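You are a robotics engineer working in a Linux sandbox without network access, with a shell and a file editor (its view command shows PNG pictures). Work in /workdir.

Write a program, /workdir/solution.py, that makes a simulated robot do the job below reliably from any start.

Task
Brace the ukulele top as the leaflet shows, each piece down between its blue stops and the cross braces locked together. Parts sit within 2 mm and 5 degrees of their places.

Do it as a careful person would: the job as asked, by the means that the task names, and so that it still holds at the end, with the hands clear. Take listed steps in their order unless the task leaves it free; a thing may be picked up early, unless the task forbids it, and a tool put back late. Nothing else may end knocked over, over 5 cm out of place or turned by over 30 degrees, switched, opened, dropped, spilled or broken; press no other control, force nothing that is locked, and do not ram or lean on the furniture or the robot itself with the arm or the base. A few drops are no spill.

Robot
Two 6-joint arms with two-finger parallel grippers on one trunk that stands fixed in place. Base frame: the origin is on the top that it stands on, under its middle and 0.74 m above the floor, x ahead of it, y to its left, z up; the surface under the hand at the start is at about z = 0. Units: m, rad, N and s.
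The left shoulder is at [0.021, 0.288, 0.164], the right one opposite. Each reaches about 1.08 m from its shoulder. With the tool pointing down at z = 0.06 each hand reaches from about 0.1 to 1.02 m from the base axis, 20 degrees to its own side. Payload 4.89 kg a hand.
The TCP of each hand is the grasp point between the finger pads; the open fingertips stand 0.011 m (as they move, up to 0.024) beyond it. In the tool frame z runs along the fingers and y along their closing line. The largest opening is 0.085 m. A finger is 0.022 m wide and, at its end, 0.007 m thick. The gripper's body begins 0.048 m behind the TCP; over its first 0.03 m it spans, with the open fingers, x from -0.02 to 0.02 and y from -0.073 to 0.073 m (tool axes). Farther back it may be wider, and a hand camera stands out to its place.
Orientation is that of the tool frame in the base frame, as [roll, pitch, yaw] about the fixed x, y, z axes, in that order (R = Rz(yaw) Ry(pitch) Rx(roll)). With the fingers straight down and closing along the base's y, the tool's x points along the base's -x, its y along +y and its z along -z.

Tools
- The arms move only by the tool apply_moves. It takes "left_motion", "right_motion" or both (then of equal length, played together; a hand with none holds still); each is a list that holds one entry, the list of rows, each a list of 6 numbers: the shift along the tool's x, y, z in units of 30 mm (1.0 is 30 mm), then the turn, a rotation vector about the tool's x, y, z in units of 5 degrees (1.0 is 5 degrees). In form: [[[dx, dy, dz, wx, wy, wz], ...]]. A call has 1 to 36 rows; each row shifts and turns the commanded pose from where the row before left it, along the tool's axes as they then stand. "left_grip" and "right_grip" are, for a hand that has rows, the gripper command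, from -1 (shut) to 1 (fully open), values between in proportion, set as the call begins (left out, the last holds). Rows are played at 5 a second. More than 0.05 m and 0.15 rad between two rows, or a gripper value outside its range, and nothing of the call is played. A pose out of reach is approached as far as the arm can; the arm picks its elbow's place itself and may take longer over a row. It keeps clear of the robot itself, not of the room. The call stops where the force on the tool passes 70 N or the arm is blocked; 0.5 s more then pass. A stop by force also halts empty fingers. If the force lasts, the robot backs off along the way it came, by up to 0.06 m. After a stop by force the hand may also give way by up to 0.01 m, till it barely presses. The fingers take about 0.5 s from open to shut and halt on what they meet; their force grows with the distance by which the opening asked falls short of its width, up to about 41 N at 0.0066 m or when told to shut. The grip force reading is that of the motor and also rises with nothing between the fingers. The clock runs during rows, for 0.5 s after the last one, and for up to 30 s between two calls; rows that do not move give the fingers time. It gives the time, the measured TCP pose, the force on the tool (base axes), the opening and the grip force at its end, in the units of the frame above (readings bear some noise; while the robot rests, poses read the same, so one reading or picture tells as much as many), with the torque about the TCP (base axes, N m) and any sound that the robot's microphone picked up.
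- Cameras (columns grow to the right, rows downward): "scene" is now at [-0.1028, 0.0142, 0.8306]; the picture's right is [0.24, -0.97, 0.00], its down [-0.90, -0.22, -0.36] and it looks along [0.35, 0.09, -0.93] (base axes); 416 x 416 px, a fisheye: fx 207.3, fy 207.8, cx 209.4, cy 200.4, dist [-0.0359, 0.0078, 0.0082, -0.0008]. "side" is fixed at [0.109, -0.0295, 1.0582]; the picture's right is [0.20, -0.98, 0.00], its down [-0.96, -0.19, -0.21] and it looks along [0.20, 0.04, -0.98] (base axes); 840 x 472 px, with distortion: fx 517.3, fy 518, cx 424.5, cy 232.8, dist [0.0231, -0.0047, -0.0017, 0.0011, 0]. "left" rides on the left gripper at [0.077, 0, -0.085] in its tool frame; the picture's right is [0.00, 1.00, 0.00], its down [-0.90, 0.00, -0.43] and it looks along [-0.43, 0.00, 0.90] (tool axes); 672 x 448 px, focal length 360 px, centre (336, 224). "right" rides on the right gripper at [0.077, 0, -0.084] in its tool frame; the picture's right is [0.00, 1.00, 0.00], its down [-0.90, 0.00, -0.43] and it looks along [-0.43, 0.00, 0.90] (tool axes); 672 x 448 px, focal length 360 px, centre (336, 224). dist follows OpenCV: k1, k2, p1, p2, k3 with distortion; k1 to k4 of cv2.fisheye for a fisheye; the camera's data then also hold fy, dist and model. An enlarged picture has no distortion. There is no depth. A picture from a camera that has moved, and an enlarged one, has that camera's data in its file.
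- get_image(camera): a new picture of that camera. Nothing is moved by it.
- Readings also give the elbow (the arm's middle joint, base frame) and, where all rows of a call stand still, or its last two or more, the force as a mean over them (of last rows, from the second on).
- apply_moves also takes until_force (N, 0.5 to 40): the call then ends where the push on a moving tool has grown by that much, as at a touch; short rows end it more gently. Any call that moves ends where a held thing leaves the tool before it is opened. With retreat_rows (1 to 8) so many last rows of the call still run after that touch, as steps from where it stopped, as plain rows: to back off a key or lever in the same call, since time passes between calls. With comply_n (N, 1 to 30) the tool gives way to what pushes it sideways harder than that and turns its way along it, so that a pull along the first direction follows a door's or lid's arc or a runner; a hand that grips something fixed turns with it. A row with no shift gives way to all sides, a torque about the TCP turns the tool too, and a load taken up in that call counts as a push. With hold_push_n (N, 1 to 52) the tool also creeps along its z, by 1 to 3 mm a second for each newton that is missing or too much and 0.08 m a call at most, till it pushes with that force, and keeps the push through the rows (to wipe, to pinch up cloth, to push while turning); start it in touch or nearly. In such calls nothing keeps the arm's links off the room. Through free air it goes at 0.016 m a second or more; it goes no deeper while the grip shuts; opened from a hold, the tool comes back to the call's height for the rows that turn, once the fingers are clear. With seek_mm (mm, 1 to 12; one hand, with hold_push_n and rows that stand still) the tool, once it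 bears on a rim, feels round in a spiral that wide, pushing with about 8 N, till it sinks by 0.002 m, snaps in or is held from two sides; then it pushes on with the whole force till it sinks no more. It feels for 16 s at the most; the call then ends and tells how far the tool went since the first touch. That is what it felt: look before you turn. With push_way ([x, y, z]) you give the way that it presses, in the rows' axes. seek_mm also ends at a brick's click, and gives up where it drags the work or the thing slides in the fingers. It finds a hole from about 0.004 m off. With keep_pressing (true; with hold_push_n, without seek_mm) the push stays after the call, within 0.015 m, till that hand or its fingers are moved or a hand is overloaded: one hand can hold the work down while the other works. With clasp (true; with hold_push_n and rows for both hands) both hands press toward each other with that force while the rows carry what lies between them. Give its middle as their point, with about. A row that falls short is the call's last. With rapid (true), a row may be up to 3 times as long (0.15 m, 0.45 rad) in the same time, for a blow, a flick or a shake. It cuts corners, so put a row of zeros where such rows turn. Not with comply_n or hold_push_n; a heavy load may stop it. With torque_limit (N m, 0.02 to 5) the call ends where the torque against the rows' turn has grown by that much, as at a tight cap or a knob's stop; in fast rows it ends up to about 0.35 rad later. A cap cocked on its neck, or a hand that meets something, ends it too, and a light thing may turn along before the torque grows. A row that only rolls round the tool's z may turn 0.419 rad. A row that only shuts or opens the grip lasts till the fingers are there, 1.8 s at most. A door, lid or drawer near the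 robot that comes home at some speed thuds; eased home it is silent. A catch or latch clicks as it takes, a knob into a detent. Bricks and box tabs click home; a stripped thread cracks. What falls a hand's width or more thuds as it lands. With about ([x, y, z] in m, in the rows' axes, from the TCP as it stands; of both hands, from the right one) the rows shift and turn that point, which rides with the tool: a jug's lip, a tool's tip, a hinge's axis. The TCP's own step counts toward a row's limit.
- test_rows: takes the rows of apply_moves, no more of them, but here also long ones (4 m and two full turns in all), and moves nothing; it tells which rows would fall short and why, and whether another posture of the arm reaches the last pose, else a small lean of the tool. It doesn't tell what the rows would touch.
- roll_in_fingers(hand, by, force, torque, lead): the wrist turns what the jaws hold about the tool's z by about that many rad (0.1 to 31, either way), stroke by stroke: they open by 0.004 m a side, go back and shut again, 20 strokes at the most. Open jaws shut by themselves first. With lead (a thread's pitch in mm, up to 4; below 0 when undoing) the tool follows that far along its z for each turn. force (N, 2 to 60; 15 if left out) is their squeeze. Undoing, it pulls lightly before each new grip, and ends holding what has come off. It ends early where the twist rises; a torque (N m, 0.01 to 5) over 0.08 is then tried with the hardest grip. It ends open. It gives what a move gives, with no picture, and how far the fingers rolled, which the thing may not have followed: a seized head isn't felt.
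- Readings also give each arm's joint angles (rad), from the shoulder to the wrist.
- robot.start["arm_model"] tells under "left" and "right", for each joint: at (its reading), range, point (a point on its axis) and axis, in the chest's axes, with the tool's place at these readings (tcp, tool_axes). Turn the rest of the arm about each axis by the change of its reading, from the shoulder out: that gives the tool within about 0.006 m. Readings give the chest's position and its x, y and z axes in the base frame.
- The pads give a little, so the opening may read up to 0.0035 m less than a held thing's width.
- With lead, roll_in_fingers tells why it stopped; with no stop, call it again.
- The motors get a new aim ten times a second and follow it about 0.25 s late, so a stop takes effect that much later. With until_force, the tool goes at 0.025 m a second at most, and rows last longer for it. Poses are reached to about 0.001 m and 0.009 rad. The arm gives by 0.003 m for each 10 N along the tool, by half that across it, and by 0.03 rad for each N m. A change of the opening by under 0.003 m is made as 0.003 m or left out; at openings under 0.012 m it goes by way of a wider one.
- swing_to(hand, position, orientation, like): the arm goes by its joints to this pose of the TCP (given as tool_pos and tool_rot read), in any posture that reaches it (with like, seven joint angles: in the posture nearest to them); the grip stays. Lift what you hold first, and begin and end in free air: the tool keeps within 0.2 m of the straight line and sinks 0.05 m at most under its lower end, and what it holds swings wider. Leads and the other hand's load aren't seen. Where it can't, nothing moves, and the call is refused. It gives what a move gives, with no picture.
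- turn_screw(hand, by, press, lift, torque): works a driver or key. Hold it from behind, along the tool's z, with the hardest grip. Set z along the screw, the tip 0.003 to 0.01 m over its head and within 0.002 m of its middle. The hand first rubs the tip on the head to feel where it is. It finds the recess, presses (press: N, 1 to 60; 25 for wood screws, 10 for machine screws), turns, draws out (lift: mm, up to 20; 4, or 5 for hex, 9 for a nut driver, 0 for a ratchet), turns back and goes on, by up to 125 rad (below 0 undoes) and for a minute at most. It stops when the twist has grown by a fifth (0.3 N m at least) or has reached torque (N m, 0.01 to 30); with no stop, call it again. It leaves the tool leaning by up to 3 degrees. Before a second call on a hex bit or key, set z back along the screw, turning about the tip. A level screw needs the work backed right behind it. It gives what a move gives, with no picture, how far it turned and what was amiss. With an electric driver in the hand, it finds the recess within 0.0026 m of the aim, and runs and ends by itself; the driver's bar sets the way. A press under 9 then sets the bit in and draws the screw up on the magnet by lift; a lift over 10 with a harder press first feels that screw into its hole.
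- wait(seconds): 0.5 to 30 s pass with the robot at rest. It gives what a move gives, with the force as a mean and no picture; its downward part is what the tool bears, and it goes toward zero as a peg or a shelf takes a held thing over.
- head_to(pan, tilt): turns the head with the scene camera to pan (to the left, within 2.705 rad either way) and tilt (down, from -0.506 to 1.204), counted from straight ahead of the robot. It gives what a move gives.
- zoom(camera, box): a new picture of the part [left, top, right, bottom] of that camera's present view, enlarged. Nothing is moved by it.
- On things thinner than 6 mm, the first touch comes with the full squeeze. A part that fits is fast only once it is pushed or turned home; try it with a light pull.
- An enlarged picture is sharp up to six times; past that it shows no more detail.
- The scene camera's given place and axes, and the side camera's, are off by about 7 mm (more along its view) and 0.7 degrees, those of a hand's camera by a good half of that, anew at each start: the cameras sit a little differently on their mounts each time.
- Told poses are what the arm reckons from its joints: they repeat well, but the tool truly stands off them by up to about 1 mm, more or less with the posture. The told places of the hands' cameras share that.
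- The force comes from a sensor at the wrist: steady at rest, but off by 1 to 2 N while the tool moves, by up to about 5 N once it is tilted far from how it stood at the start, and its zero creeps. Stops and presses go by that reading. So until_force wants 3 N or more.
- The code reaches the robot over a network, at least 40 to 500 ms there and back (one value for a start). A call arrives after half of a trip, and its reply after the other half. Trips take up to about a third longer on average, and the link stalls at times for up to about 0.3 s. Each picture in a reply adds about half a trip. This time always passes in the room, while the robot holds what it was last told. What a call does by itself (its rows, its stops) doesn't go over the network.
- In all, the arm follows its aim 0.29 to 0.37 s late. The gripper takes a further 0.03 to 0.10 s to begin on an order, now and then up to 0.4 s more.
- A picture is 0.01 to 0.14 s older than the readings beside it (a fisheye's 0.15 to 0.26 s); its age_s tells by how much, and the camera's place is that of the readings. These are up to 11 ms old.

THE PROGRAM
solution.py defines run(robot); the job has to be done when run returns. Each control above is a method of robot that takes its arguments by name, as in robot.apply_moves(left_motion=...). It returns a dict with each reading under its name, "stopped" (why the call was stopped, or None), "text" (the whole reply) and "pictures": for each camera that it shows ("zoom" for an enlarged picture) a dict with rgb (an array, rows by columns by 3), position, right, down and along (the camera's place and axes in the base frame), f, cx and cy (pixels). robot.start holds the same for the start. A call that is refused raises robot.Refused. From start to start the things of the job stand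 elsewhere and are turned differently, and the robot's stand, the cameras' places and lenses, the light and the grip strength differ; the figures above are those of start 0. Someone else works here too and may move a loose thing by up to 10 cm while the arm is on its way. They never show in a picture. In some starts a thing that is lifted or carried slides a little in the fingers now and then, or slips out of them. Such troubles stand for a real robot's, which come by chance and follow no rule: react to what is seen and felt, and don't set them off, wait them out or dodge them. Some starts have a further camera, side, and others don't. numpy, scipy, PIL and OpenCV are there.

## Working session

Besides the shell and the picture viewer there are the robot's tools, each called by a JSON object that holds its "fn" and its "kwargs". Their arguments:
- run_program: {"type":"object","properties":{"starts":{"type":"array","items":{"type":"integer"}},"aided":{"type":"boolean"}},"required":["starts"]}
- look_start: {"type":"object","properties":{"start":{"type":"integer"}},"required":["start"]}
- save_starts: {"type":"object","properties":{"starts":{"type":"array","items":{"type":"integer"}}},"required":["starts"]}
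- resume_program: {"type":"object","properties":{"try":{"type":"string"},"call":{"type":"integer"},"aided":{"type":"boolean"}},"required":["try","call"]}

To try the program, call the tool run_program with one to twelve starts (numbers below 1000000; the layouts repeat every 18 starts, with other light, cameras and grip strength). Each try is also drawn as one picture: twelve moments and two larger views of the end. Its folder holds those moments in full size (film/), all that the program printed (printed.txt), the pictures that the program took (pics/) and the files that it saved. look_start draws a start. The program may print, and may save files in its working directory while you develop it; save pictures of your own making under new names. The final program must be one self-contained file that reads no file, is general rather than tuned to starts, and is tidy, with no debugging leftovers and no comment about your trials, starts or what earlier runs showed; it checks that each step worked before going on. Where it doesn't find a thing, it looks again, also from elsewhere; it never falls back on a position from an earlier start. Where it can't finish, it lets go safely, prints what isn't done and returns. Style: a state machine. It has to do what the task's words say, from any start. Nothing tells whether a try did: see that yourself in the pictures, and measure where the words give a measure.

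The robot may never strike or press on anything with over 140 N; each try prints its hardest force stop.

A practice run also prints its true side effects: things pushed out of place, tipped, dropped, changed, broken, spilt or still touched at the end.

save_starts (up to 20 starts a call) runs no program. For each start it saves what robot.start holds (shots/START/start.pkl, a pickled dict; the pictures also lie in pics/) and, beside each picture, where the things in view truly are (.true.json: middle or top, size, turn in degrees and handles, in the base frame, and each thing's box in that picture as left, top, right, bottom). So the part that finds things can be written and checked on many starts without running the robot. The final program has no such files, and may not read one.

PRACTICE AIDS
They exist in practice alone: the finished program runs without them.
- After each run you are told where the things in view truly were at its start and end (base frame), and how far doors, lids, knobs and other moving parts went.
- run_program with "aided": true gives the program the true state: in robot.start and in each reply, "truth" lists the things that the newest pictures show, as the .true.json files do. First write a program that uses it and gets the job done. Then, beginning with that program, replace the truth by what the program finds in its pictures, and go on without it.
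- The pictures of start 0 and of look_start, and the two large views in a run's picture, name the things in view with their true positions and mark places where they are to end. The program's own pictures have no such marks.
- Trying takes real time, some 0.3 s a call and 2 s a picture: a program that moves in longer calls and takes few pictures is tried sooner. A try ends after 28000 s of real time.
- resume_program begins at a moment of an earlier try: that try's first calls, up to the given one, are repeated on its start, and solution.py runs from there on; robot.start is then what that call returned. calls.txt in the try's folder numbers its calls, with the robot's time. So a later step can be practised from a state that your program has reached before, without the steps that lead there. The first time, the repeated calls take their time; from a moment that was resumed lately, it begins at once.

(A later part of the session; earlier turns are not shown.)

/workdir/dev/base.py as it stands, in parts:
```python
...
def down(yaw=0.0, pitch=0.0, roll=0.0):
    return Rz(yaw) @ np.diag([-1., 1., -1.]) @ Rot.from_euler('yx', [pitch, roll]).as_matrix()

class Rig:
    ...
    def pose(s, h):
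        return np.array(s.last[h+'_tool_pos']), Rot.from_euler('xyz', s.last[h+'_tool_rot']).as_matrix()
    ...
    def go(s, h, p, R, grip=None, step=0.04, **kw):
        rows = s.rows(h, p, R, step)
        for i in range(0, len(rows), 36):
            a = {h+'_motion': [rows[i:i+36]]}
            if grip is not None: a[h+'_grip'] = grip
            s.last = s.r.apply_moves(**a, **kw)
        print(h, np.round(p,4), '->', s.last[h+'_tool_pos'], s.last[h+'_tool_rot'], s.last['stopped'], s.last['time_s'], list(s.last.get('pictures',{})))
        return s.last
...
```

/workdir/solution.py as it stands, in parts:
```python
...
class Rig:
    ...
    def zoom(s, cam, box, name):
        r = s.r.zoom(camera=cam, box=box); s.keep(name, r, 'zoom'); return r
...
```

View /workdir/view/a.png

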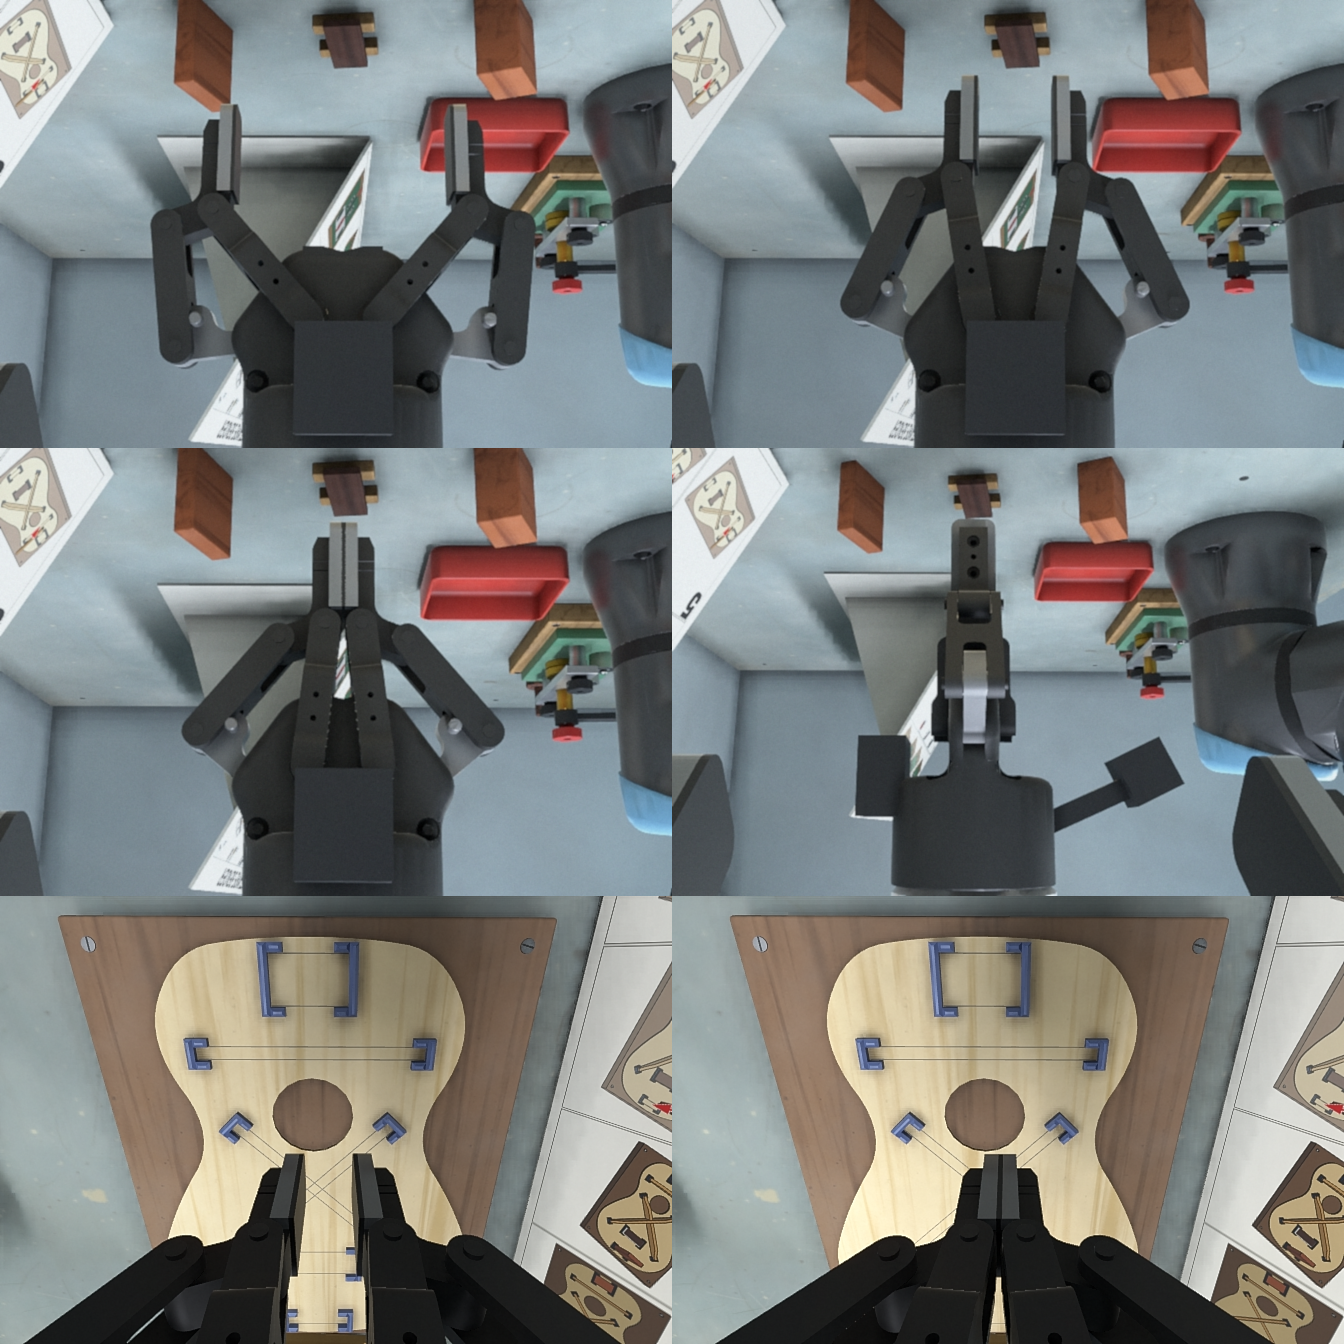

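```bash
cd /workdir; cat dev/base.py > solution.py; cat >> solution.py <<'E'

def run(robot):
    g = Rig(robot)
    g.go('left', [0.40,0.30,0.32], down())
    g.go('left', [0.30,0.10,0.15], down(0.6))
    g.last = robot.wait(seconds=0.5)
    p0,R0 = g.pose('left')
    cum = np.zeros(6)
    def mv(rows, **kw):
        nonlocal cum
        rows = np.array(rows,float)
        cum += rows.sum(0)
        g.last = robot.apply_moves(left_motion=[(rows/[30,30,30,5,5,5]).tolist()], **kw)
        p,R = g.pose('left')
        print(np.round(cum,2), 'tool', np.round(R0.T@(p-p0)*1000,2), 'base', np.round((p-p0)*1000,2), np.round(np.degrees(Rot.from_matrix(R0.T@R).as_rotvec()),2))
    Z=[0]*6
    for s in [0.25]*10+[-0.25]*10: mv([[s,0,0,0,0,0],Z])
    for s in [0.125]*8+[-0.125]*8: mv([[0,0,0,0,0,s],Z])
    print('out and back')
    for s in [0.25]*8: mv([[5+s,0,0,0,0,0],[-5,0,0,0,0,0],Z,Z])
    for s in [0.125]*6: mv([[0,0,0,0,0,3+s],[0,0,0,0,0,-3],Z,Z])
    print('long'); mv([Z]*20)
    print('until_force')
    for s in [0.25]*8: mv([[s,0,0,0,0,0],Z,Z], until_force=10)
    print('comply')
    for s in [0.25]*6: mv([[s,0,0,0,0,0],Z,Z], comply_n=10)
    print(g.last['text'])
    print('down')
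    for s in [0]*6: mv([[0,0,1.5,0,0,0]]*4+[Z], until_force=10)
E
```

```text
(no output)
```

{"fn": "run_program", "kwargs": {"starts": [0]}}

```text
start 0: the program ran to its end; ended at 101 s after 74 calls; force stops 0; side effects: none; picture: runs/006_start0/film.png
truly, at the start (base frame, m): lower cross brace middle [0.279, -0.179, 0.008], turned -3.0 degrees; upper cross brace middle [0.25, -0.283, 0.008], turned -17.0 degrees; straight brace middle [0.514, -0.248, 0.008], turned -68.0 degrees; bridge plate middle [0.327, 0.303, 0.012], turned -84.0 degrees; ukulele neck block middle [0.226, 0.274, 0.026], turned 115.0 degrees; ukulele end block middle [0.417, 0.282, 0.029], turned -70.0 degrees; leaflet middle [0.582, 0.081, 0.133], turned -88.0 degrees; bridge plate rest middle [0.327, 0.303, 0.005], turned -84.0 degrees; wing nut middle [0.368, -0.39, 0.009], turned -54.0 degrees; wing nut middle [0.318, -0.39, 0.009], turned -66.0 degrees
truly, at the end (base frame, m): lower cross brace middle [0.279, -0.179, 0.008], turned -3.0 degrees; upper cross brace middle [0.25, -0.283, 0.008], turned -17.0 degrees; straight brace middle [0.514, -0.248, 0.008], turned -68.0 degrees; bridge plate middle [0.327, 0.303, 0.012], turned -84.0 degrees; ukulele neck block middle [0.226, 0.274, 0.026], turned 115.0 degrees; ukulele end block middle [0.417, 0.282, 0.029], turned -70.0 degrees; bridge plate rest middle [0.327, 0.303, 0.005], turned -84.0 degrees; leaflet middle [0.582, 0.081, 0.133], turned -88.0 degrees; scrap tray middle [0.203, 0.47, 0.015], turned -90.0 degrees; wing nut middle [0.368, -0.39, 0.009], turned -54.0 degrees; wing nut middle [0.318, -0.39, 0.009], turned -66.0 degrees
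  0.   0.   0.75] tool [ 2.39  0.05 -0.09] base [-2.  -1.3  0.1] [-0.   -0.    0.34]
[3.5  0.   0.   0.   0.   0.75] tool [ 2.39  0.05 -0.09] base [-2.  -1.3  0.1] [-0.   -0.    0.34]
[3.75 0.   0.   0.   0.   0.75] tool [2.38 0.05 0.01] base [-2.  -1.3  0. ] [-0.   -0.    0.34]
[4.   0.   0.   0.   0.   0.75] tool [2.38 0.05 0.01] base [-2.  -1.3  0. ] [-0.   -0.    0.34]
comply
[4.25 0.   0.   0.   0.   0.75] tool [ 3.47 -0.3   0.01] base [-2.7 -2.2  0. ] [-0.   -0.    0.34]
[4.5  0.   0.   0.   0.   0.75] tool [ 3.47 -0.3   0.01] base [-2.7 -2.2  0. ] [-0.   -0.    0.34]
[4.75 0.   0.   0.   0.   0.75] tool [ 3.47 -0.3   0.01] base [-2.7 -2.2  0. ] [-0.   -0.    0.34]
[5.   0.   0.   0.   0.   0.75] tool [ 3.47 -0.3   0.01] base [-2.7 -2.2  0. ] [-0.   -0.    0.34]
[5.25 0.   0.   0.   0.   0.75] tool [4.3  0.26 0.11] base [-3.7 -2.2 -0.1] [-0.   -0.    0.34]
[5.5  0.   0.   0.   0.   0.75] tool [4.3  0.26 0.11] base [-3.7 -2.2 -0.1] [-0.   -0.    0.34]
time_s: 90.8
left_tool_pos: [0.2959, 0.099, 0.1496]
left_tool_rot: [3.138, -0.003, -2.551]
left_wrist_force: [0.2, 0.1, 0.2]
left_mean force: [-0.02, 0.3, 0.1]
left_ft_torque: [-0.02, 0.03, 0.0]
left_grip_width: 0.0851
left_grip_force: 0.1
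left_joint angles: [0.593, -0.155, 0.0, 2.238, 2.077, 1.569, 1.182]
left_elbow: [0.0021, 0.4509, 0.584]
right_tool_pos: [0.6531, -0.2812, 0.2721]
right_tool_rot: [-3.142, 0.0, -3.14]
right_wrist_force: [0.0, -0.3, -0.2]
right_mean force: [-0.09, -0.08, -0.22]
right_ft_torque: [0.03, 0.01, 0.01]
right_grip_width: 0.0851
right_grip_force: 0.0
right_joint angles: [0.007, 0.255, 0.0, 1.473, 1.728, 1.571, 0.007]
right_elbow: [0.167, -0.4118, 0.5751]
left joints allow a turn about the tool's z of: [4.189, -1.745]
chest position: [0.0001, 0.0, 0.164]
chest axes: [[1.0, 0.0, 0.0], [0.0, 1.0, 0.0], [0.0, 0.0, 1.0]]
head pan, tilt: [0.243, 1.199]
down
[5.5  0.   6.   0.   0.   0.75] tool [ 4.28 -0.12  5.61] base [-3.5 -2.5 -5.6] [-0.   -0.    0.34]
[ 5.5   0.   12.    0.    0.    0.75] tool [ 4.21 -0.06 11.81] base [ -3.5  -2.4 -11.8] [-0.   -0.    0.34]
[ 5.5   0.   18.    0.    0.    0.75] tool [ 4.38 -0.19 18.11] base [ -3.6  -2.6 -18.1] [-0.   -0.    0.34]
[ 5.5   0.   24.    0.    0.    0.75] tool [ 4.12 -0.38 23.81] base [ -3.3  -2.6 -23.8] [-0.   -0.    0.34]
[ 5.5   0.   30.    0.    0.    0.75] tool [ 4.23  0.29 30.21] base [ -3.8  -2.1 -30.2] [-0.   -0.    0.34]
[ 5.5   0.   36.    0.    0.    0.75] tool [ 4.3  -0.4  35.81] base [ -3.5  -2.7 -35.8] [-0.   -0.    0.34]
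```

```bash
cd /workdir; cat $(ls -d runs/*/ | tail -1)printed.txt | sed 's/  */ /g' | grep -v '^right_\|^chest'
```

```text
left [0.4 0.3 0.32] -> [0.3999, 0.2998, 0.3202] [-3.138, 0.003, 3.141] None 1.9 []
left [0.3 0.1 0.15] -> [0.2995, 0.1013, 0.1497] [3.135, 0.0, -2.543] None 4.3 []
[0.25 0. 0. 0. 0. 0. ] tool [-0. -0. 0.1] base [ 0. 0. -0.1] [0. 0. 0.]
[0.5 0. 0. 0. 0. 0. ] tool [-0. -0. 0.1] base [ 0. 0. -0.1] [0. 0. 0.]
[0.75 0. 0. 0. 0. 0. ] tool [-0. -0. 0.1] base [ 0. 0. -0.1] [0. 0. 0.]
[1. 0. 0. 0. 0. 0.] tool [ 1.06 -0.49 0. ] base [-0.6 -1. 0. ] [0. 0. 0.]
[1.25 0. 0. 0. 0. 0. ] tool [ 1.06 -0.49 0. ] base [-0.6 -1. 0. ] [0. 0. 0.]
[1.5 0. 0. 0. 0. 0. ] tool [ 1.06 -0.49 0. ] base [-0.6 -1. 0. ] [0. 0. 0.]
[1.75 0. 0. 0. 0. 0. ] tool [ 1.06 -0.49 0. ] base [-0.6 -1. 0. ] [0. 0. 0.]
[2. 0. 0. 0. 0. 0.] tool [ 2. -0.09 0.11] base [-1.6 -1.2 -0.1] [0. 0. 0.]
[2.25 0. 0. 0. 0. 0. ] tool [ 2. -0.09 0.21] base [-1.6 -1.2 -0.2] [0. 0. 0.]
[2.5 0. 0. 0. 0. 0. ] tool [ 2. -0.09 0.11] base [-1.6 -1.2 -0.1] [0. 0. 0.]
[2.25 0. 0. 0. 0. 0. ] tool [ 2. -0.09 0.21] base [-1.6 -1.2 -0.2] [0. 0. 0.]
[2. 0. 0. 0. 0. 0.] tool [ 2. -0.09 0.11] base [-1.6 -1.2 -0.1] [0. 0. 0.]
[1.75 0. 0. 0. 0. 0. ] tool [ 2. -0.09 0.21] base [-1.6 -1.2 -0.2] [0. 0. 0.]
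[1.5 0. 0. 0. 0. 0. ] tool [ 1. -0.41 0.2 ] base [-0.6 -0.9 -0.2] [0. 0. 0.]
[1.25 0. 0. 0. 0. 0. ] tool [ 1. -0.41 0.2 ] base [-0.6 -0.9 -0.2] [0. 0. 0.]
[1. 0. 0. 0. 0. 0.] tool [ 1. -0.41 0.2 ] base [-0.6 -0.9 -0.2] [0. 0. 0.]
[0.75 0. 0. 0. 0. 0. ] tool [ 1. -0.41 0.2 ] base [-0.6 -0.9 -0.2] [0. 0. 0.]
[0.5 0. 0. 0. 0. 0. ] tool [ 1. -0.41 0.2 ] base [-0.6 -0.9 -0.2] [0. 0. 0.]
[0.25 0. 0. 0. 0. 0. ] tool [-0.05 -0.64 -0. ] base [ 0.4 -0.5 0. ] [0. 0. 0.]
[0. 0. 0. 0. 0. 0.] tool [-0.05 -0.64 -0. ] base [ 0.4 -0.5 0. ] [0. 0. 0.]
[0. 0. 0. 0. 0. 0.12] tool [-0.05 -0.64 -0. ] base [ 0.4 -0.5 0. ] [0. 0. 0.]
[0. 0. 0. 0. 0. 0.25] tool [-0.05 -0.64 -0. ] base [ 0.4 -0.5 0. ] [0. 0. 0.]
[0. 0. 0. 0. 0. 0.38] tool [-0.05 -0.64 -0. ] base [ 0.4 -0.5 0. ] [0. 0. 0.]
[0. 0. 0. 0. 0. 0.5] tool [-0.05 -0.64 -0. ] base [ 0.4 -0.5 0. ] [-0. -0. 0.46]
[0. 0. 0. 0. 0. 0.62] tool [-0.05 -0.64 0.1 ] base [ 0.4 -0.5 -0.1] [-0. -0. 0.46]
[0. 0. 0. 0. 0. 0.75] tool [-0.05 -0.64 0.1 ] base [ 0.4 -0.5 -0.1] [-0. -0. 0.46]
[0. 0. 0. 0. 0. 0.88] tool [ 0.03 -0.58 0.1 ] base [ 0.3 -0.5 -0.1] [-0. -0. 0.46]
[0. 0. 0. 0. 0. 1.] tool [ 0.03 -0.58 0.1 ] base [ 0.3 -0.5 -0.1] [-0. -0. 0.97]
[0. 0. 0. 0. 0. 0.88] tool [ 0.03 -0.58 0.1 ] base [ 0.3 -0.5 -0.1] [-0. -0. 0.97]
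[0. 0. 0. 0. 0. 0.75] tool [ 0.03 -0.58 0.1 ] base [ 0.3 -0.5 -0.1] [-0. -0. 0.4]
[0. 0. 0. 0. 0. 0.62] tool [ 0.03 -0.58 0.1 ] base [ 0.3 -0.5 -0.1] [-0. -0. 0.52]
[0. 0. 0. 0. 0. 0.5] tool [ 0.03 -0.58 0.1 ] base [ 0.3 -0.5 -0.1] [-0. -0. 0.52]
[0. 0. 0. 0. 0. 0.38] tool [ 0.03 -0.58 0.1 ] base [ 0.3 -0.5 -0.1] [-0. -0. 0.52]
[0. 0. 0. 0. 0. 0.25] tool [ 0.03 -0.58 0.2 ] base [ 0.3 -0.5 -0.2] [-0. 0.06 0. ]
[0. 0. 0. 0. 0. 0.12] tool [ 0.03 -0.58 0.2 ] base [ 0.3 -0.5 -0.2] [-0. 0.06 0. ]
[0. 0. 0. 0. 0. 0.] tool [ 0.03 -0.58 0.2 ] base [ 0.3 -0.5 -0.2] [-0. 0.06 0. ]
out and back
[0.25 0. 0. 0. 0. 0. ] tool [ 0.17 -0.25 0.2 ] base [ 0. -0.3 -0.2] [-0. 0.06 0. ]
[0.5 0. 0. 0. 0. 0. ] tool [ 0.42 -0.44 -0.4 ] base [-0.1 -0.6 0.4] [-0. 0.06 0. ]
[0.75 0. 0. 0. 0. 0. ] tool [ 0.8 0.06 -0.3 ] base [-0.7 -0.4 0.3] [-0. 0.06 0. ]
[1. 0. 0. 0. 0. 0.] tool [ 1.11 0.15 -0.2 ] base [-1. -0.5 0.2] [-0. 0.06 0. ]
[1.25 0. 0. 0. 0. 0. ] tool [ 1.11 0.15 -0.2 ] base [-1. -0.5 0.2] [-0. 0.06 0. ]
[1.5 0. 0. 0. 0. 0. ] tool [ 1.28 -0.1 0.2 ] base [-1. -0.8 -0.2] [-0. 0.06 0. ]
[1.75 0. 0. 0. 0. 0. ] tool [ 1.94 -0.37 0.1 ] base [-1.4 -1.4 -0.1] [-0. 0.06 0. ]
[2. 0. 0. 0. 0. 0.] tool [ 1.91 -0.15 0.11] base [-1.5 -1.2 -0.1] [-0. 0.06 0. ]
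[2. 0. 0. 0. 0. 0.12] tool [ 2.05 -0.18 0.21] base [-1.6 -1.3 -0.2] [-0. 0.06 0. ]
[2. 0. 0. 0. 0. 0.25] tool [ 1.97 -0.23 0.21] base [-1.5 -1.3 -0.2] [-0. 0.06 0.11]
[2. 0. 0. 0. 0. 0.38] tool [ 1.97 -0.23 0.31] base [-1.5 -1.3 -0.3] [-0. -0. 0.29]
[2. 0. 0. 0. 0. 0.5] tool [ 1.97 -0.23 0.31] base [-1.5 -1.3 -0.3] [-0. -0. 0.29]
[2. 0. 0. 0. 0. 0.62] tool [ 1.97 -0.23 0.31] base [-1.5 -1.3 -0.3] [-0. 0.06 0.57]
[2. 0. 0. 0. 0. 0.75] tool [ 1.97 -0.23 0.41] base [-1.5 -1.3 -0.4] [-0. -0. 0.34]
long
[2. 0. 0. 0. 0. 0.75] tool [ 1.97 -0.23 0.41] base [-1.5 -1.3 -0.4] [-0. -0. 0.34]
until_force
[2.25 0. 0. 0. 0. 0.75] tool [ 1.97 -0.23 0.41] base [-1.5 -1.3 -0.4] [-0. -0. 0.34]
[2.5 0. 0. 0. 0. 0.75] tool [ 1.97 -0.23 0.41] base [-1.5 -1.3 -0.4] [-0. -0. 0.34]
[2.75 0. 0. 0. 0. 0.75] tool [ 1.97 -0.23 0.41] base [-1.5 -1.3 -0.4] [-0. -0. 0.34]
[3. 0. 0. 0. 0. 0.75] tool [ 1.97 -0.23 0.41] base [-1.5 -1.3 -0.4] [-0. -0. 0.34]
[3.25 0. 0. 0. 0. 0.75] tool [ 2.39 0.05 -0.09] base [-2. -1.3 0.1] [-0. -0. 0.34]
[3.5 0. 0. 0. 0. 0.75] tool [ 2.39 0.05 -0.09] base [-2. -1.3 0.1] [-0. -0. 0.34]
[3.75 0. 0. 0. 0. 0.75] tool [2.38 0.05 0.01] base [-2. -1.3 0. ] [-0. -0. 0.34]
[4. 0. 0. 0. 0. 0.75] tool [2.38 0.05 0.01] base [-2. -1.3 0. ] [-0. -0. 0.34]
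comply
[4.25 0. 0. 0. 0. 0.75] tool [ 3.47 -0.3 0.01] base [-2.7 -2.2 0. ] [-0. -0. 0.34]
[4.5 0. 0. 0. 0. 0.75] tool [ 3.47 -0.3 0.01] base [-2.7 -2.2 0. ] [-0. -0. 0.34]
[4.75 0. 0. 0. 0. 0.75] tool [ 3.47 -0.3 0.01] base [-2.7 -2.2 0. ] [-0. -0. 0.34]
[5. 0. 0. 0. 0. 0.75] tool [ 3.47 -0.3 0.01] base [-2.7 -2.2 0. ] [-0. -0. 0.34]
[5.25 0. 0. 0. 0. 0.75] tool [4.3 0.26 0.11] base [-3.7 -2.2 -0.1] [-0. -0. 0.34]
[5.5 0. 0. 0. 0. 0.75] tool [4.3 0.26 0.11] base [-3.7 -2.2 -0.1] [-0. -0. 0.34]
time_s: 90.8
left_tool_pos: [0.2959, 0.099, 0.1496]
left_tool_rot: [3.138, -0.003, -2.551]
left_wrist_force: [0.2, 0.1, 0.2]
left_mean force: [-0.02, 0.3, 0.1]
left_ft_torque: [-0.02, 0.03, 0.0]
left_grip_width: 0.0851
left_grip_force: 0.1
left_joint angles: [0.593, -0.155, 0.0, 2.238, 2.077, 1.569, 1.182]
left_elbow: [0.0021, 0.4509, 0.584]
left joints allow a turn about the tool's z of: [4.189, -1.745]
head pan, tilt: [0.243, 1.199]
down
[5.5 0. 6. 0. 0. 0.75] tool [ 4.28 -0.12 5.61] base [-3.5 -2.5 -5.6] [-0. -0. 0.34]
[ 5.5 0. 12. 0. 0. 0.75] tool [ 4.21 -0.06 11.81] base [ -3.5 -2.4 -11.8] [-0. -0. 0.34]
[ 5.5 0. 18. 0. 0. 0.75] tool [ 4.38 -0.19 18.11] base [ -3.6 -2.6 -18.1] [-0. -0. 0.34]
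[ 5.5 0. 24. 0. 0. 0.75] tool [ 4.12 -0.38 23.81] base [ -3.3 -2.6 -23.8] [-0. -0. 0.34]
[ 5.5 0. 30. 0. 0. 0.75] tool [ 4.23 0.29 30.21] base [ -3.8 -2.1 -30.2] [-0. -0. 0.34]
[ 5.5 0. 36. 0. 0. 0.75] tool [ 4.3 -0.4 35.81] base [ -3.5 -2.7 -35.8] [-0. -0. 0.34]
```

```bash
cd /workdir; cat > dev/fit1.py <<'E'
import pickle, numpy as np, cv2, glob
from scipy.spatial.transform import Rotation as Rot
from scipy.optimize import least_squares
from scipy.ndimage import map_coordinates
def load(n): return pickle.load(open(n,'rb'))
def Rz(a): return Rot.from_euler('z',a).as_matrix()
names=['neck','straight','plate','end','cross','c','t','leg','h0','ch','ang']
def bar(x0,x1,y0,y1,h0,ch):
    r=lambda i,z:[[x0+i,y0+i,z],[x1-i,y0+i,z],[x1-i,y1-i,z],[x0+i,y1-i,z]]
    return np.array(r(0,0)+r(0,h0)+r(ch,h0+ch))
def model(g):
    un,us,up,ue,ux,c,t,leg,h0,ch,ang=g[:11]
    ex=g[11:].reshape(6,2)
    a=np.pi/4+ang/100
    P=[(un,0,np.pi/2,44,28),(us,0,np.pi/2,140,8),(up,0,np.pi/2,64,24),(ue,0,np.pi/2,52,14),(ux*np.cos(a),ux*np.sin(a),a,194,8),(ux*np.cos(a),-ux*np.sin(a),-a,194,8)]
    S=[]
    for (u,v,yaw,L,W),e in zip(P,ex):
        l=L/2+c+e[0]; w=W/2+c+e[1]
        for s in (0,np.pi):
            for b in (bar(l,l+t,-w-t,w+t,h0,ch),bar(l-leg,l,w,w+t,h0,ch),bar(l-leg,l,-w-t,-w,h0,ch)):
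                S.append(b@Rz(yaw+s).T+[u,v,0])
    return np.array(S)/1000
def cam(pic,m):
    C=np.stack([pic['right'],pic['down'],pic['along']],1); C=Rot.from_matrix(C).as_matrix()
    return pic['position']+C@m[:3]/1000, C@Rot.from_rotvec(np.radians(m[3:6])).as_matrix(), pic['f']*(1+m[6]/100)
def proj(pic,m,P):
    p,C,f=cam(pic,m); d=(P-p)@C
    return np.stack([pic['cx']+f*d[...,0]/d[...,2], pic['cy']+f*d[...,1]/d[...,2]],-1)
def world(S,b): return S@Rz(np.radians(b[3])).T+b[:3]/1000
def samples(pic,uv,rng):
    feat=pic['feat']; H,W=feat.shape
    hulls=[cv2.convexHull(u.astype(np.float32),returnPoints=False)[:,0] for u in uv]
    out=[]
    for k,(u,h) in enumerate(zip(uv,hulls)):
        if u[:,0].max()<0 or u[:,0].min()>W or u[:,1].max()<0 or u[:,1].min()>H: continue
        cen=u.mean(0)
        for i,j in zip(h,np.roll(h,-1)):
            e=u[j]-u[i]; L=np.linalg.norm(e)
            if L<5: continue
            n=np.array([e[1],-e[0]])/L
            if n@(u[i]-cen)<0: n=-n
            for s in np.linspace(2/L,1-2/L,max(2,min(8,int(L/3)))):
                q=u[i]+s*e
                if not(rng+2<q[0]<W-rng-3 and rng+2<q[1]<H-rng-3): continue
                if any(cv2.pointPolygonTest(uv[o][hulls[o]].astype(np.float32),tuple(map(float,q+n*1.5)),True)>-1.2 for o in range(k//3*3,k//3*3+3) if o!=k): continue
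                ts=np.arange(-rng,rng+.01,0.25); pts=q+ts[:,None]*n
                pr=map_coordinates(feat,[pts[:,1],pts[:,0]],order=1)
                lum=map_coordinates(pic['lum'],[pts[:,1],pts[:,0]],order=1)
                gr=pr[:-4]-pr[4:]; a=gr.argmax()
                if gr[a]<12 or a<3 or a>len(gr)-4 or lum[min(a+10,len(lum)-1)]<70: continue
                w=np.clip(gr-0.5*gr[a],0,None); w[:max(0,a-6)]=0; w[a+7:]=0
                t=(w@ts[2:-2])/w.sum()
                out.append((k,i,j,s,*(q+t*n),*n))
    return np.array(out)
if __name__=='__main__':
    fs=sorted(glob.glob('runs/003_start0/cal_left*.pkl'))+sorted(glob.glob('runs/003_start0/stop*.pkl'))+['runs/002_start0/l_board.pkl','runs/002_start0/l_boardz.pkl','runs/005_start0/own0.pkl']+[f'runs/003_start0/cal_right_{i}.pkl' for i in (7,8,9,10,12)]+['runs/003_start0/brz3.pkl']
    pics=[load(f)['pic'] for f in fs]; hand=[int('right' in f or 'brz' in f) for f in fs]
    for p in pics:
        r=p['rgb'].astype(np.float32); p['feat']=cv2.GaussianBlur(r[...,2]-r[...,0],(0,0),0.6); p['lum']=r.mean(-1)
    N=len(pics)
    x=np.r_[[-143,-101.5,74,142,24,0.5,5,8,3.2,1.8,0],np.zeros(12),[316,12,18,-90],np.zeros(14),np.zeros(N*3)]
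    def un(x): return x[:23],x[23:27],x[27:41].reshape(2,7),x[41:].reshape(N,3)
    # blob-based start
    obs=[]
    for p in pics:
        m=(p['feat']>40).astype(np.uint8); n,l,st,ce=cv2.connectedComponentsWithStats(m); obs.append(ce[1:][st[1:,4]>30])
    for it in range(4):
        g,b,m,e=un(x); cen=world(model(g).reshape(12,3,12,3).mean((1,2)),b); pairs=[]
        for i,p in enumerate(pics):
            if p['f']>400 or not len(obs[i]): continue
            uv=proj(p,m[hand[i]],cen); D=np.linalg.norm(uv[:,None]-obs[i][None],axis=2)
            pairs+=[(i,k,obs[i][D[k].argmin()]) for k in range(12) if D[k].min()<14]
        def r0(y):
            cen=world(model(g).reshape(12,3,12,3).mean((1,2)),y[:4]); m=y[4:].reshape(2,7)
            return np.r_[np.concatenate([proj(pics[i],m[hand[i]],cen[k])-o for i,k,o in pairs]),(m/[4,4,4,.4,.4,.4,.01]).ravel()]
        x[23:41]=least_squares(r0,x[23:41],loss='soft_l1').x
    print(np.round(x[23:41],2))
    for it,rng in enumerate([4,3,3,2.5,2.5]):
        g,b,m,e=un(x); S=world(model(g),b)
        sm=[samples(p,proj(p,m[hand[i]],S+e[i]/1000),rng*(1 if p['f']<400 else (p['f']/360*(1 if it<2 else 0.5)))) for i,p in enumerate(pics)]
        def res(x,split=False):
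            g,b,m,e=un(x); S=world(model(g),b); R=[]
            for i,(p,s) in enumerate(zip(pics,sm)):
                if not len(s): R.append(np.zeros(0)); continue
                k,a,c=s[:,:3].T.astype(int); P=S[k,a]+(S[k,c]-S[k,a])*s[:,3:4]
                R.append(((proj(p,m[hand[i]],P+e[i]/1000)-s[:,4:6])*s[:,6:8]).sum(1)/(0.3 if p['f']<400 else 0.5))
            if split: return R
            return np.r_[np.concatenate(R),(m/[4,4,4,.4,.4,.4,.3]).ravel(),e.ravel()/0.06,g[11:]/0.03,(g[9]-1.8)/0.01]
        x=least_squares(res,x,loss='cauchy',f_scale=1.5).x
    g,b,m,e=un(x)
    print(dict(zip(names,np.round(g,2)))); print(np.round(g[11:],2)); print(np.round(b,2)); print(np.round(m,2))
    for f,r,ee in zip(fs,res(x,True),e): print(f[-16:],len(r),np.round([np.median(r),np.median(abs(r))],2) if len(r) else '',np.round(ee,2))
E
time python3 dev/fit1.py
```

```text
[ 3.1793e+02  1.6960e+01  1.9460e+01 -9.0070e+01  2.0900e+00  2.3600e+00
 -8.0000e-02  1.9000e-01  3.3000e-01  1.6000e-01  0.0000e+00 -3.1400e+00
  1.1600e+00  3.3500e+00 -8.0000e-02  4.0000e-02 -1.1000e-01  0.0000e+00]
{'neck': np.float64(-144.01), 'straight': np.float64(-102.0), 'plate': np.float64(73.89), 'end': np.float64(141.92), 'cross': np.float64(23.01), 'c': np.float64(0.58), 't': np.float64(4.74), 'leg': np.float64(8.49), 'h0': np.float64(3.85), 'ch': np.float64(1.8), 'ang': np.float64(0.01)}
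[ 0.    0.07  0.02 -0.02 -0.01 -0.19  0.03 -0.01  0.06 -0.02 -0.   -0.02]
[318.11  15.88  20.78 -89.98]
[[ 2.62  2.86 -3.55  0.22  0.24 -0.03  0.02]
 [-2.5  -0.08  0.   -0.28 -0.03 -0.19 -0.26]]
0/cal_left_0.pkl 297 [0.43 0.48] [ 0.01 -0.21  0.07]
0/cal_left_1.pkl 363 [0.21 0.43] [-0.07 -0.02  0.03]
0/cal_left_2.pkl 246 [0.18 0.42] [ 0.01 -0.06  0.02]
0/cal_left_3.pkl 206 [0.03 0.31] [ 0.04 -0.02 -0.02]
0/cal_left_4.pkl 274 [0.21 0.47] [ 0.06 -0.26 -0.06]
0/cal_left_5.pkl 202 [-0.03  0.36] [ 0.   -0.08  0.03]
0/cal_left_6.pkl 377 [0.15 0.62] [-0.08  0.2  -0.06]
start0/stop0.pkl 216 [0.08 0.58] [-0.24  0.27 -0.24]
start0/stop1.pkl 185 [-0.33  0.59] [-0.02  0.16 -0.14]
start0/stop2.pkl 191 [0.   0.62] [-0.05  0.02 -0.09]
start0/stop3.pkl 178 [-0.12  0.63] [-0.01 -0.05  0.02]
start0/stop4.pkl 173 [-0.65  0.84] [-0.14  0.13 -0.01]
start0/stop5.pkl 239 [-0.29  0.66] [-0.4  -0.07  0.04]
tart0/stopz0.pkl 83 [-1.02  1.03] [0.04 0.55 2.72]
tart0/stopz1.pkl 102 [-0.91  0.91] [-0.13  0.43 -0.01]
tart0/stopz2.pkl 97 [-0.43  0.84] [0.1  0.66 0.81]
tart0/stopz3.pkl 35 [-0.37  0.44] [0.05 0.17 0.02]
tart0/stopz4.pkl 44 [-0.34  0.5 ] [0.02 0.15 0.04]
tart0/stopz5.pkl 43 [-0.21  0.28] [-0.22 -0.    0.02]
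art0/l_board.pkl 377 [0.31 0.6 ] [ 0.07 -0.21  0.1 ]
rt0/l_boardz.pkl 153 [-0.89  0.98] [ 0.27 -0.09 -0.06]
_start0/own0.pkl 329 [0.08 0.58] [-0.1  -0.22 -0.01]
/cal_right_7.pkl 305 [0.84 0.88] [-0.87  1.07 -0.01]
/cal_right_8.pkl 357 [0.67 0.75] [-0.53  0.92  0.08]
/cal_right_9.pkl 248 [0.48 0.52] [ 0.18  0.04 -0.02]
cal_right_10.pkl 207 [0.26 0.48] [ 0.06  0.04 -0.01]
cal_right_12.pkl 258 [0.41 0.61] [ 0.07  1.62 -0.32]
_start0/brz3.pkl 101 [-0.25  0.33] [-0.05  0.68  0.01]
real	1m28.824s
user	1m53.763s
sys	0m0.416s
```

```bash
cd /workdir; mkdir -p src; cat > src/10_geometry.py <<'E'


# ---------------------------------------------------------------- poses

def pose(x=0.0, y=0.0, z=0.0, yaw=0.0):
    c, s = math.cos(yaw), math.sin(yaw)
    return np.array([[c, -s, 0, x], [s, c, 0, y], [0, 0, 1, z], [0, 0, 0, 1.0]])


def twist(x=0.0, y=0.0, z=0.0, rx=0.0, ry=0.0, rz=0.0):
    """The pose made of a shift and a rotation vector."""
    T = pose(x, y, z)
    T[:3, :3] = cv2.Rodrigues(np.array([rx, ry, rz], float))[0]
    return T


def inverse(T):
    I = np.eye(4)
    I[:3, :3] = T[:3, :3].T
    I[:3, 3] = -T[:3, :3].T @ T[:3, 3]
    return I


def offset(A, B):
    """Shift and rotation vector that lead from A to B, in A's axes."""
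    D = inverse(A) @ B
    return np.r_[D[:3, 3], Rotation.from_matrix(D[:3, :3]).as_rotvec()]


def apply(T, points):
    return points @ T[:3, :3].T + T[:3, 3]


def heading(T):
    return math.atan2(T[1, 0], T[0, 0])


def wrap(angle):
    return (angle + math.pi) % (2 * math.pi) - math.pi


def raised(T, by):
    return pose(z=by) @ T


def apart(A, B):
    return float(norm(A[:3, 3] - B[:3, 3]))


FLIP = np.diag([1.0, -1.0, -1.0, 1.0])


def hanging(x, y, z, towards):
    """A tool pose with the fingers down and the camera on the side `towards`."""
    return pose(x, y, z, towards) @ FLIP
E
cat > src/00_head.py <<'E'
import math

import cv2
import numpy as np
from numpy.linalg import norm
from scipy.spatial.transform import Rotation

MM = 0.001
DEG = math.pi / 180
E
cat > dev/arm0.py <<'E'


class Arm:
    def __init__(self, rig, name):
        self.rig, self.name = rig, name
        model = rig.reply["arm_model"][name]
        real = [i for i, a in enumerate(model["axis"]) if norm(a) > 0.5]
        self.real = real
        chest = np.array(rig.reply["chest position"])
        self.zero = np.array(model["at"])[real]
        self.limits = np.array(model["range"])[real]
        self.pivots = np.array(model["point"])[real] + chest
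        self.axes = np.array(model["axis"])[real]
        self.axes /= norm(self.axes, axis=1)[:, None]
        self.home = self.tool
        self.aim = self.tool

    @property
    def tool(self):
        T = pose(*self.rig.reply[self.name + "_tool_pos"])
        T[:3, :3] = Rotation.from_euler("xyz", self.rig.reply[self.name + "_tool_rot"]).as_matrix()
        return T

    @property
    def joints(self):
        return np.array(self.rig.reply[self.name + "_joint angles"])[self.real]

    def forward(self, q):
        T, pivots, axes = np.eye(4), [], []
        for p, a, angle in zip(self.pivots, self.axes, q - self.zero):
            pivots.append(apply(T, p))
            axes.append(T[:3, :3] @ a)
            step = twist(0, 0, 0, *(a * angle))
            step[:3, 3] = p - step[:3, :3] @ p
            T = T @ step
        return T @ self.home, np.array(pivots), np.array(axes)

    def solve(self, target, q):
        for _ in range(40):
            T, pivots, axes = self.forward(q)
            e = offset(T, target)
            if norm(e) < 3e-4:
                return q
            J = np.hstack([np.cross(axes, T[:3, 3] - pivots) @ T[:3, :3], axes @ T[:3, :3]]).T
            step = np.linalg.solve(J.T @ J + 1e-5 * np.eye(6), J.T @ e)
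            q = q + step * min(1, 0.5 / abs(step).max())
        return None

    def line(self, start, q, goal, pace=0.04):
        end = self.solve(goal, q)
        end[5] = wrap(end[5])
        turn = self.axes[0, 2] * (end[0] - q[0]) + self.forward(q)[2][5, 2] * (end[5] - q[5])
        turn += wrap(heading(goal) - heading(start) - turn)
        lean = offset(pose(yaw=turn) @ start, goal)[3:]
        n = max(apart(start, goal) / pace, (abs(turn) + norm(lean)) / 0.13)
        n = math.ceil(n) + 2
        steps = np.minimum(np.minimum(np.arange(n), np.arange(n)[::-1]) * 0.4 + 0.3, 1)
        path = []
        for t in np.cumsum(steps) / steps.sum():
            T = pose(yaw=turn * t) @ start @ twist(0, 0, 0, *(lean * t))
            T[:3, 3] = start[:3, 3] + t * (goal[:3, 3] - start[:3, 3])
            path.append(T)
        return path

    def play(self, path, opening=None, **options):
        for i in range(0, len(path), 36):
            rows = []
            for T in path[i:i + 36]:
                rows.append((offset(self.aim, T) / ([0.03] * 3 + [5 * DEG] * 3)).tolist())
                self.aim = T
            call = {self.name + "_motion": [rows], **options}
            if opening is not None:
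                call[self.name + "_grip"] = float(opening / 0.0425 - 1)
            self.rig.reply = self.rig.robot.apply_moves(**call)
        e = offset(self.aim, self.tool)
        print(self.name, np.round(self.aim[:3,3],4), np.round(e*1000,1), self.rig.reply['stopped'], self.rig.reply[self.name+'_wrist_force'], self.rig.reply[self.name+'_grip_width'])
        if self.rig.reply['stopped'] or norm(e[:3])>0.0015: self.aim = self.tool

    def go(self, goal, **kw):
        self.play(self.line(self.aim, self.joints, goal) + [goal] * 2, **kw)

    def snap(self, name, box=None):
        import pickle
        r = self.rig.robot.get_image(camera=self.name) if box is None else self.rig.robot.zoom(camera=self.name, box=box)
        pic = list(r['pictures'].values())[0]
        pickle.dump({'pic': pic, 'truth': r.get('truth'), 'hand': self.name, 'read': {k: v for k, v in self.rig.reply.items() if k != 'pictures'}}, open(name + '.pkl', 'wb'))
        return r


class Rig:
    def __init__(self, robot):
        self.robot, self.reply = robot, robot.start
E
cat src/00_head.py src/10_geometry.py dev/arm0.py > solution.py; cat >> solution.py <<'E'

def run(robot):
    rig = Rig(robot)
    L, R = Arm(rig,'left'), Arm(rig,'right')
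    tr = {t['name']: t for t in robot.start['truth'] if t['name']!='leaflet'}
    for a,y in ((L,0.35),(R,-0.3)):
        T = a.tool.copy(); T[2,3]=0.36; a.go(T)
        a.go(hanging(0.36,y,0.36,math.pi))
    for a,s,y in ((L,1,0.32),(R,-1,-0.22)):
        a.go(hanging(0.36,y-0.03*s,0.36,-s*math.pi/2)); a.snap(a.name+'_zone0')
        a.go(hanging(0.36,0.05-0.03*s,0.36,-s*math.pi/2)); a.snap(a.name+'_board0')
        a.go(hanging(0.32,0.05,0.3,math.pi)); a.snap(a.name+'_board1')
        if s>0:
            a.go(hanging(0.32,0.1,0.34,math.pi)@twist(ry=-0.5)); a.snap(a.name+'_leaf')
        a.go(hanging(0.35,0.05+0.03*s,0.3,s*math.pi/2)); a.snap(a.name+'_board2')
        a.go(hanging(0.36,y+0.03*s,0.36,s*math.pi/2)); a.snap(a.name+'_zone1')
        c = tr['bridge plate' if s>0 else 'lower cross brace']['centre']
        a.go(hanging(c[0]+0.01,c[1]-(0 if s>0 else 0.02),0.3,math.pi))
        a.go(hanging(c[0]+0.01,c[1]-(0 if s>0 else 0.02),0.14,math.pi)); a.snap(a.name+'_near')
        a.go(hanging(0.36,0.38*s,0.36,math.pi))
E
```

```text
(no output)
```

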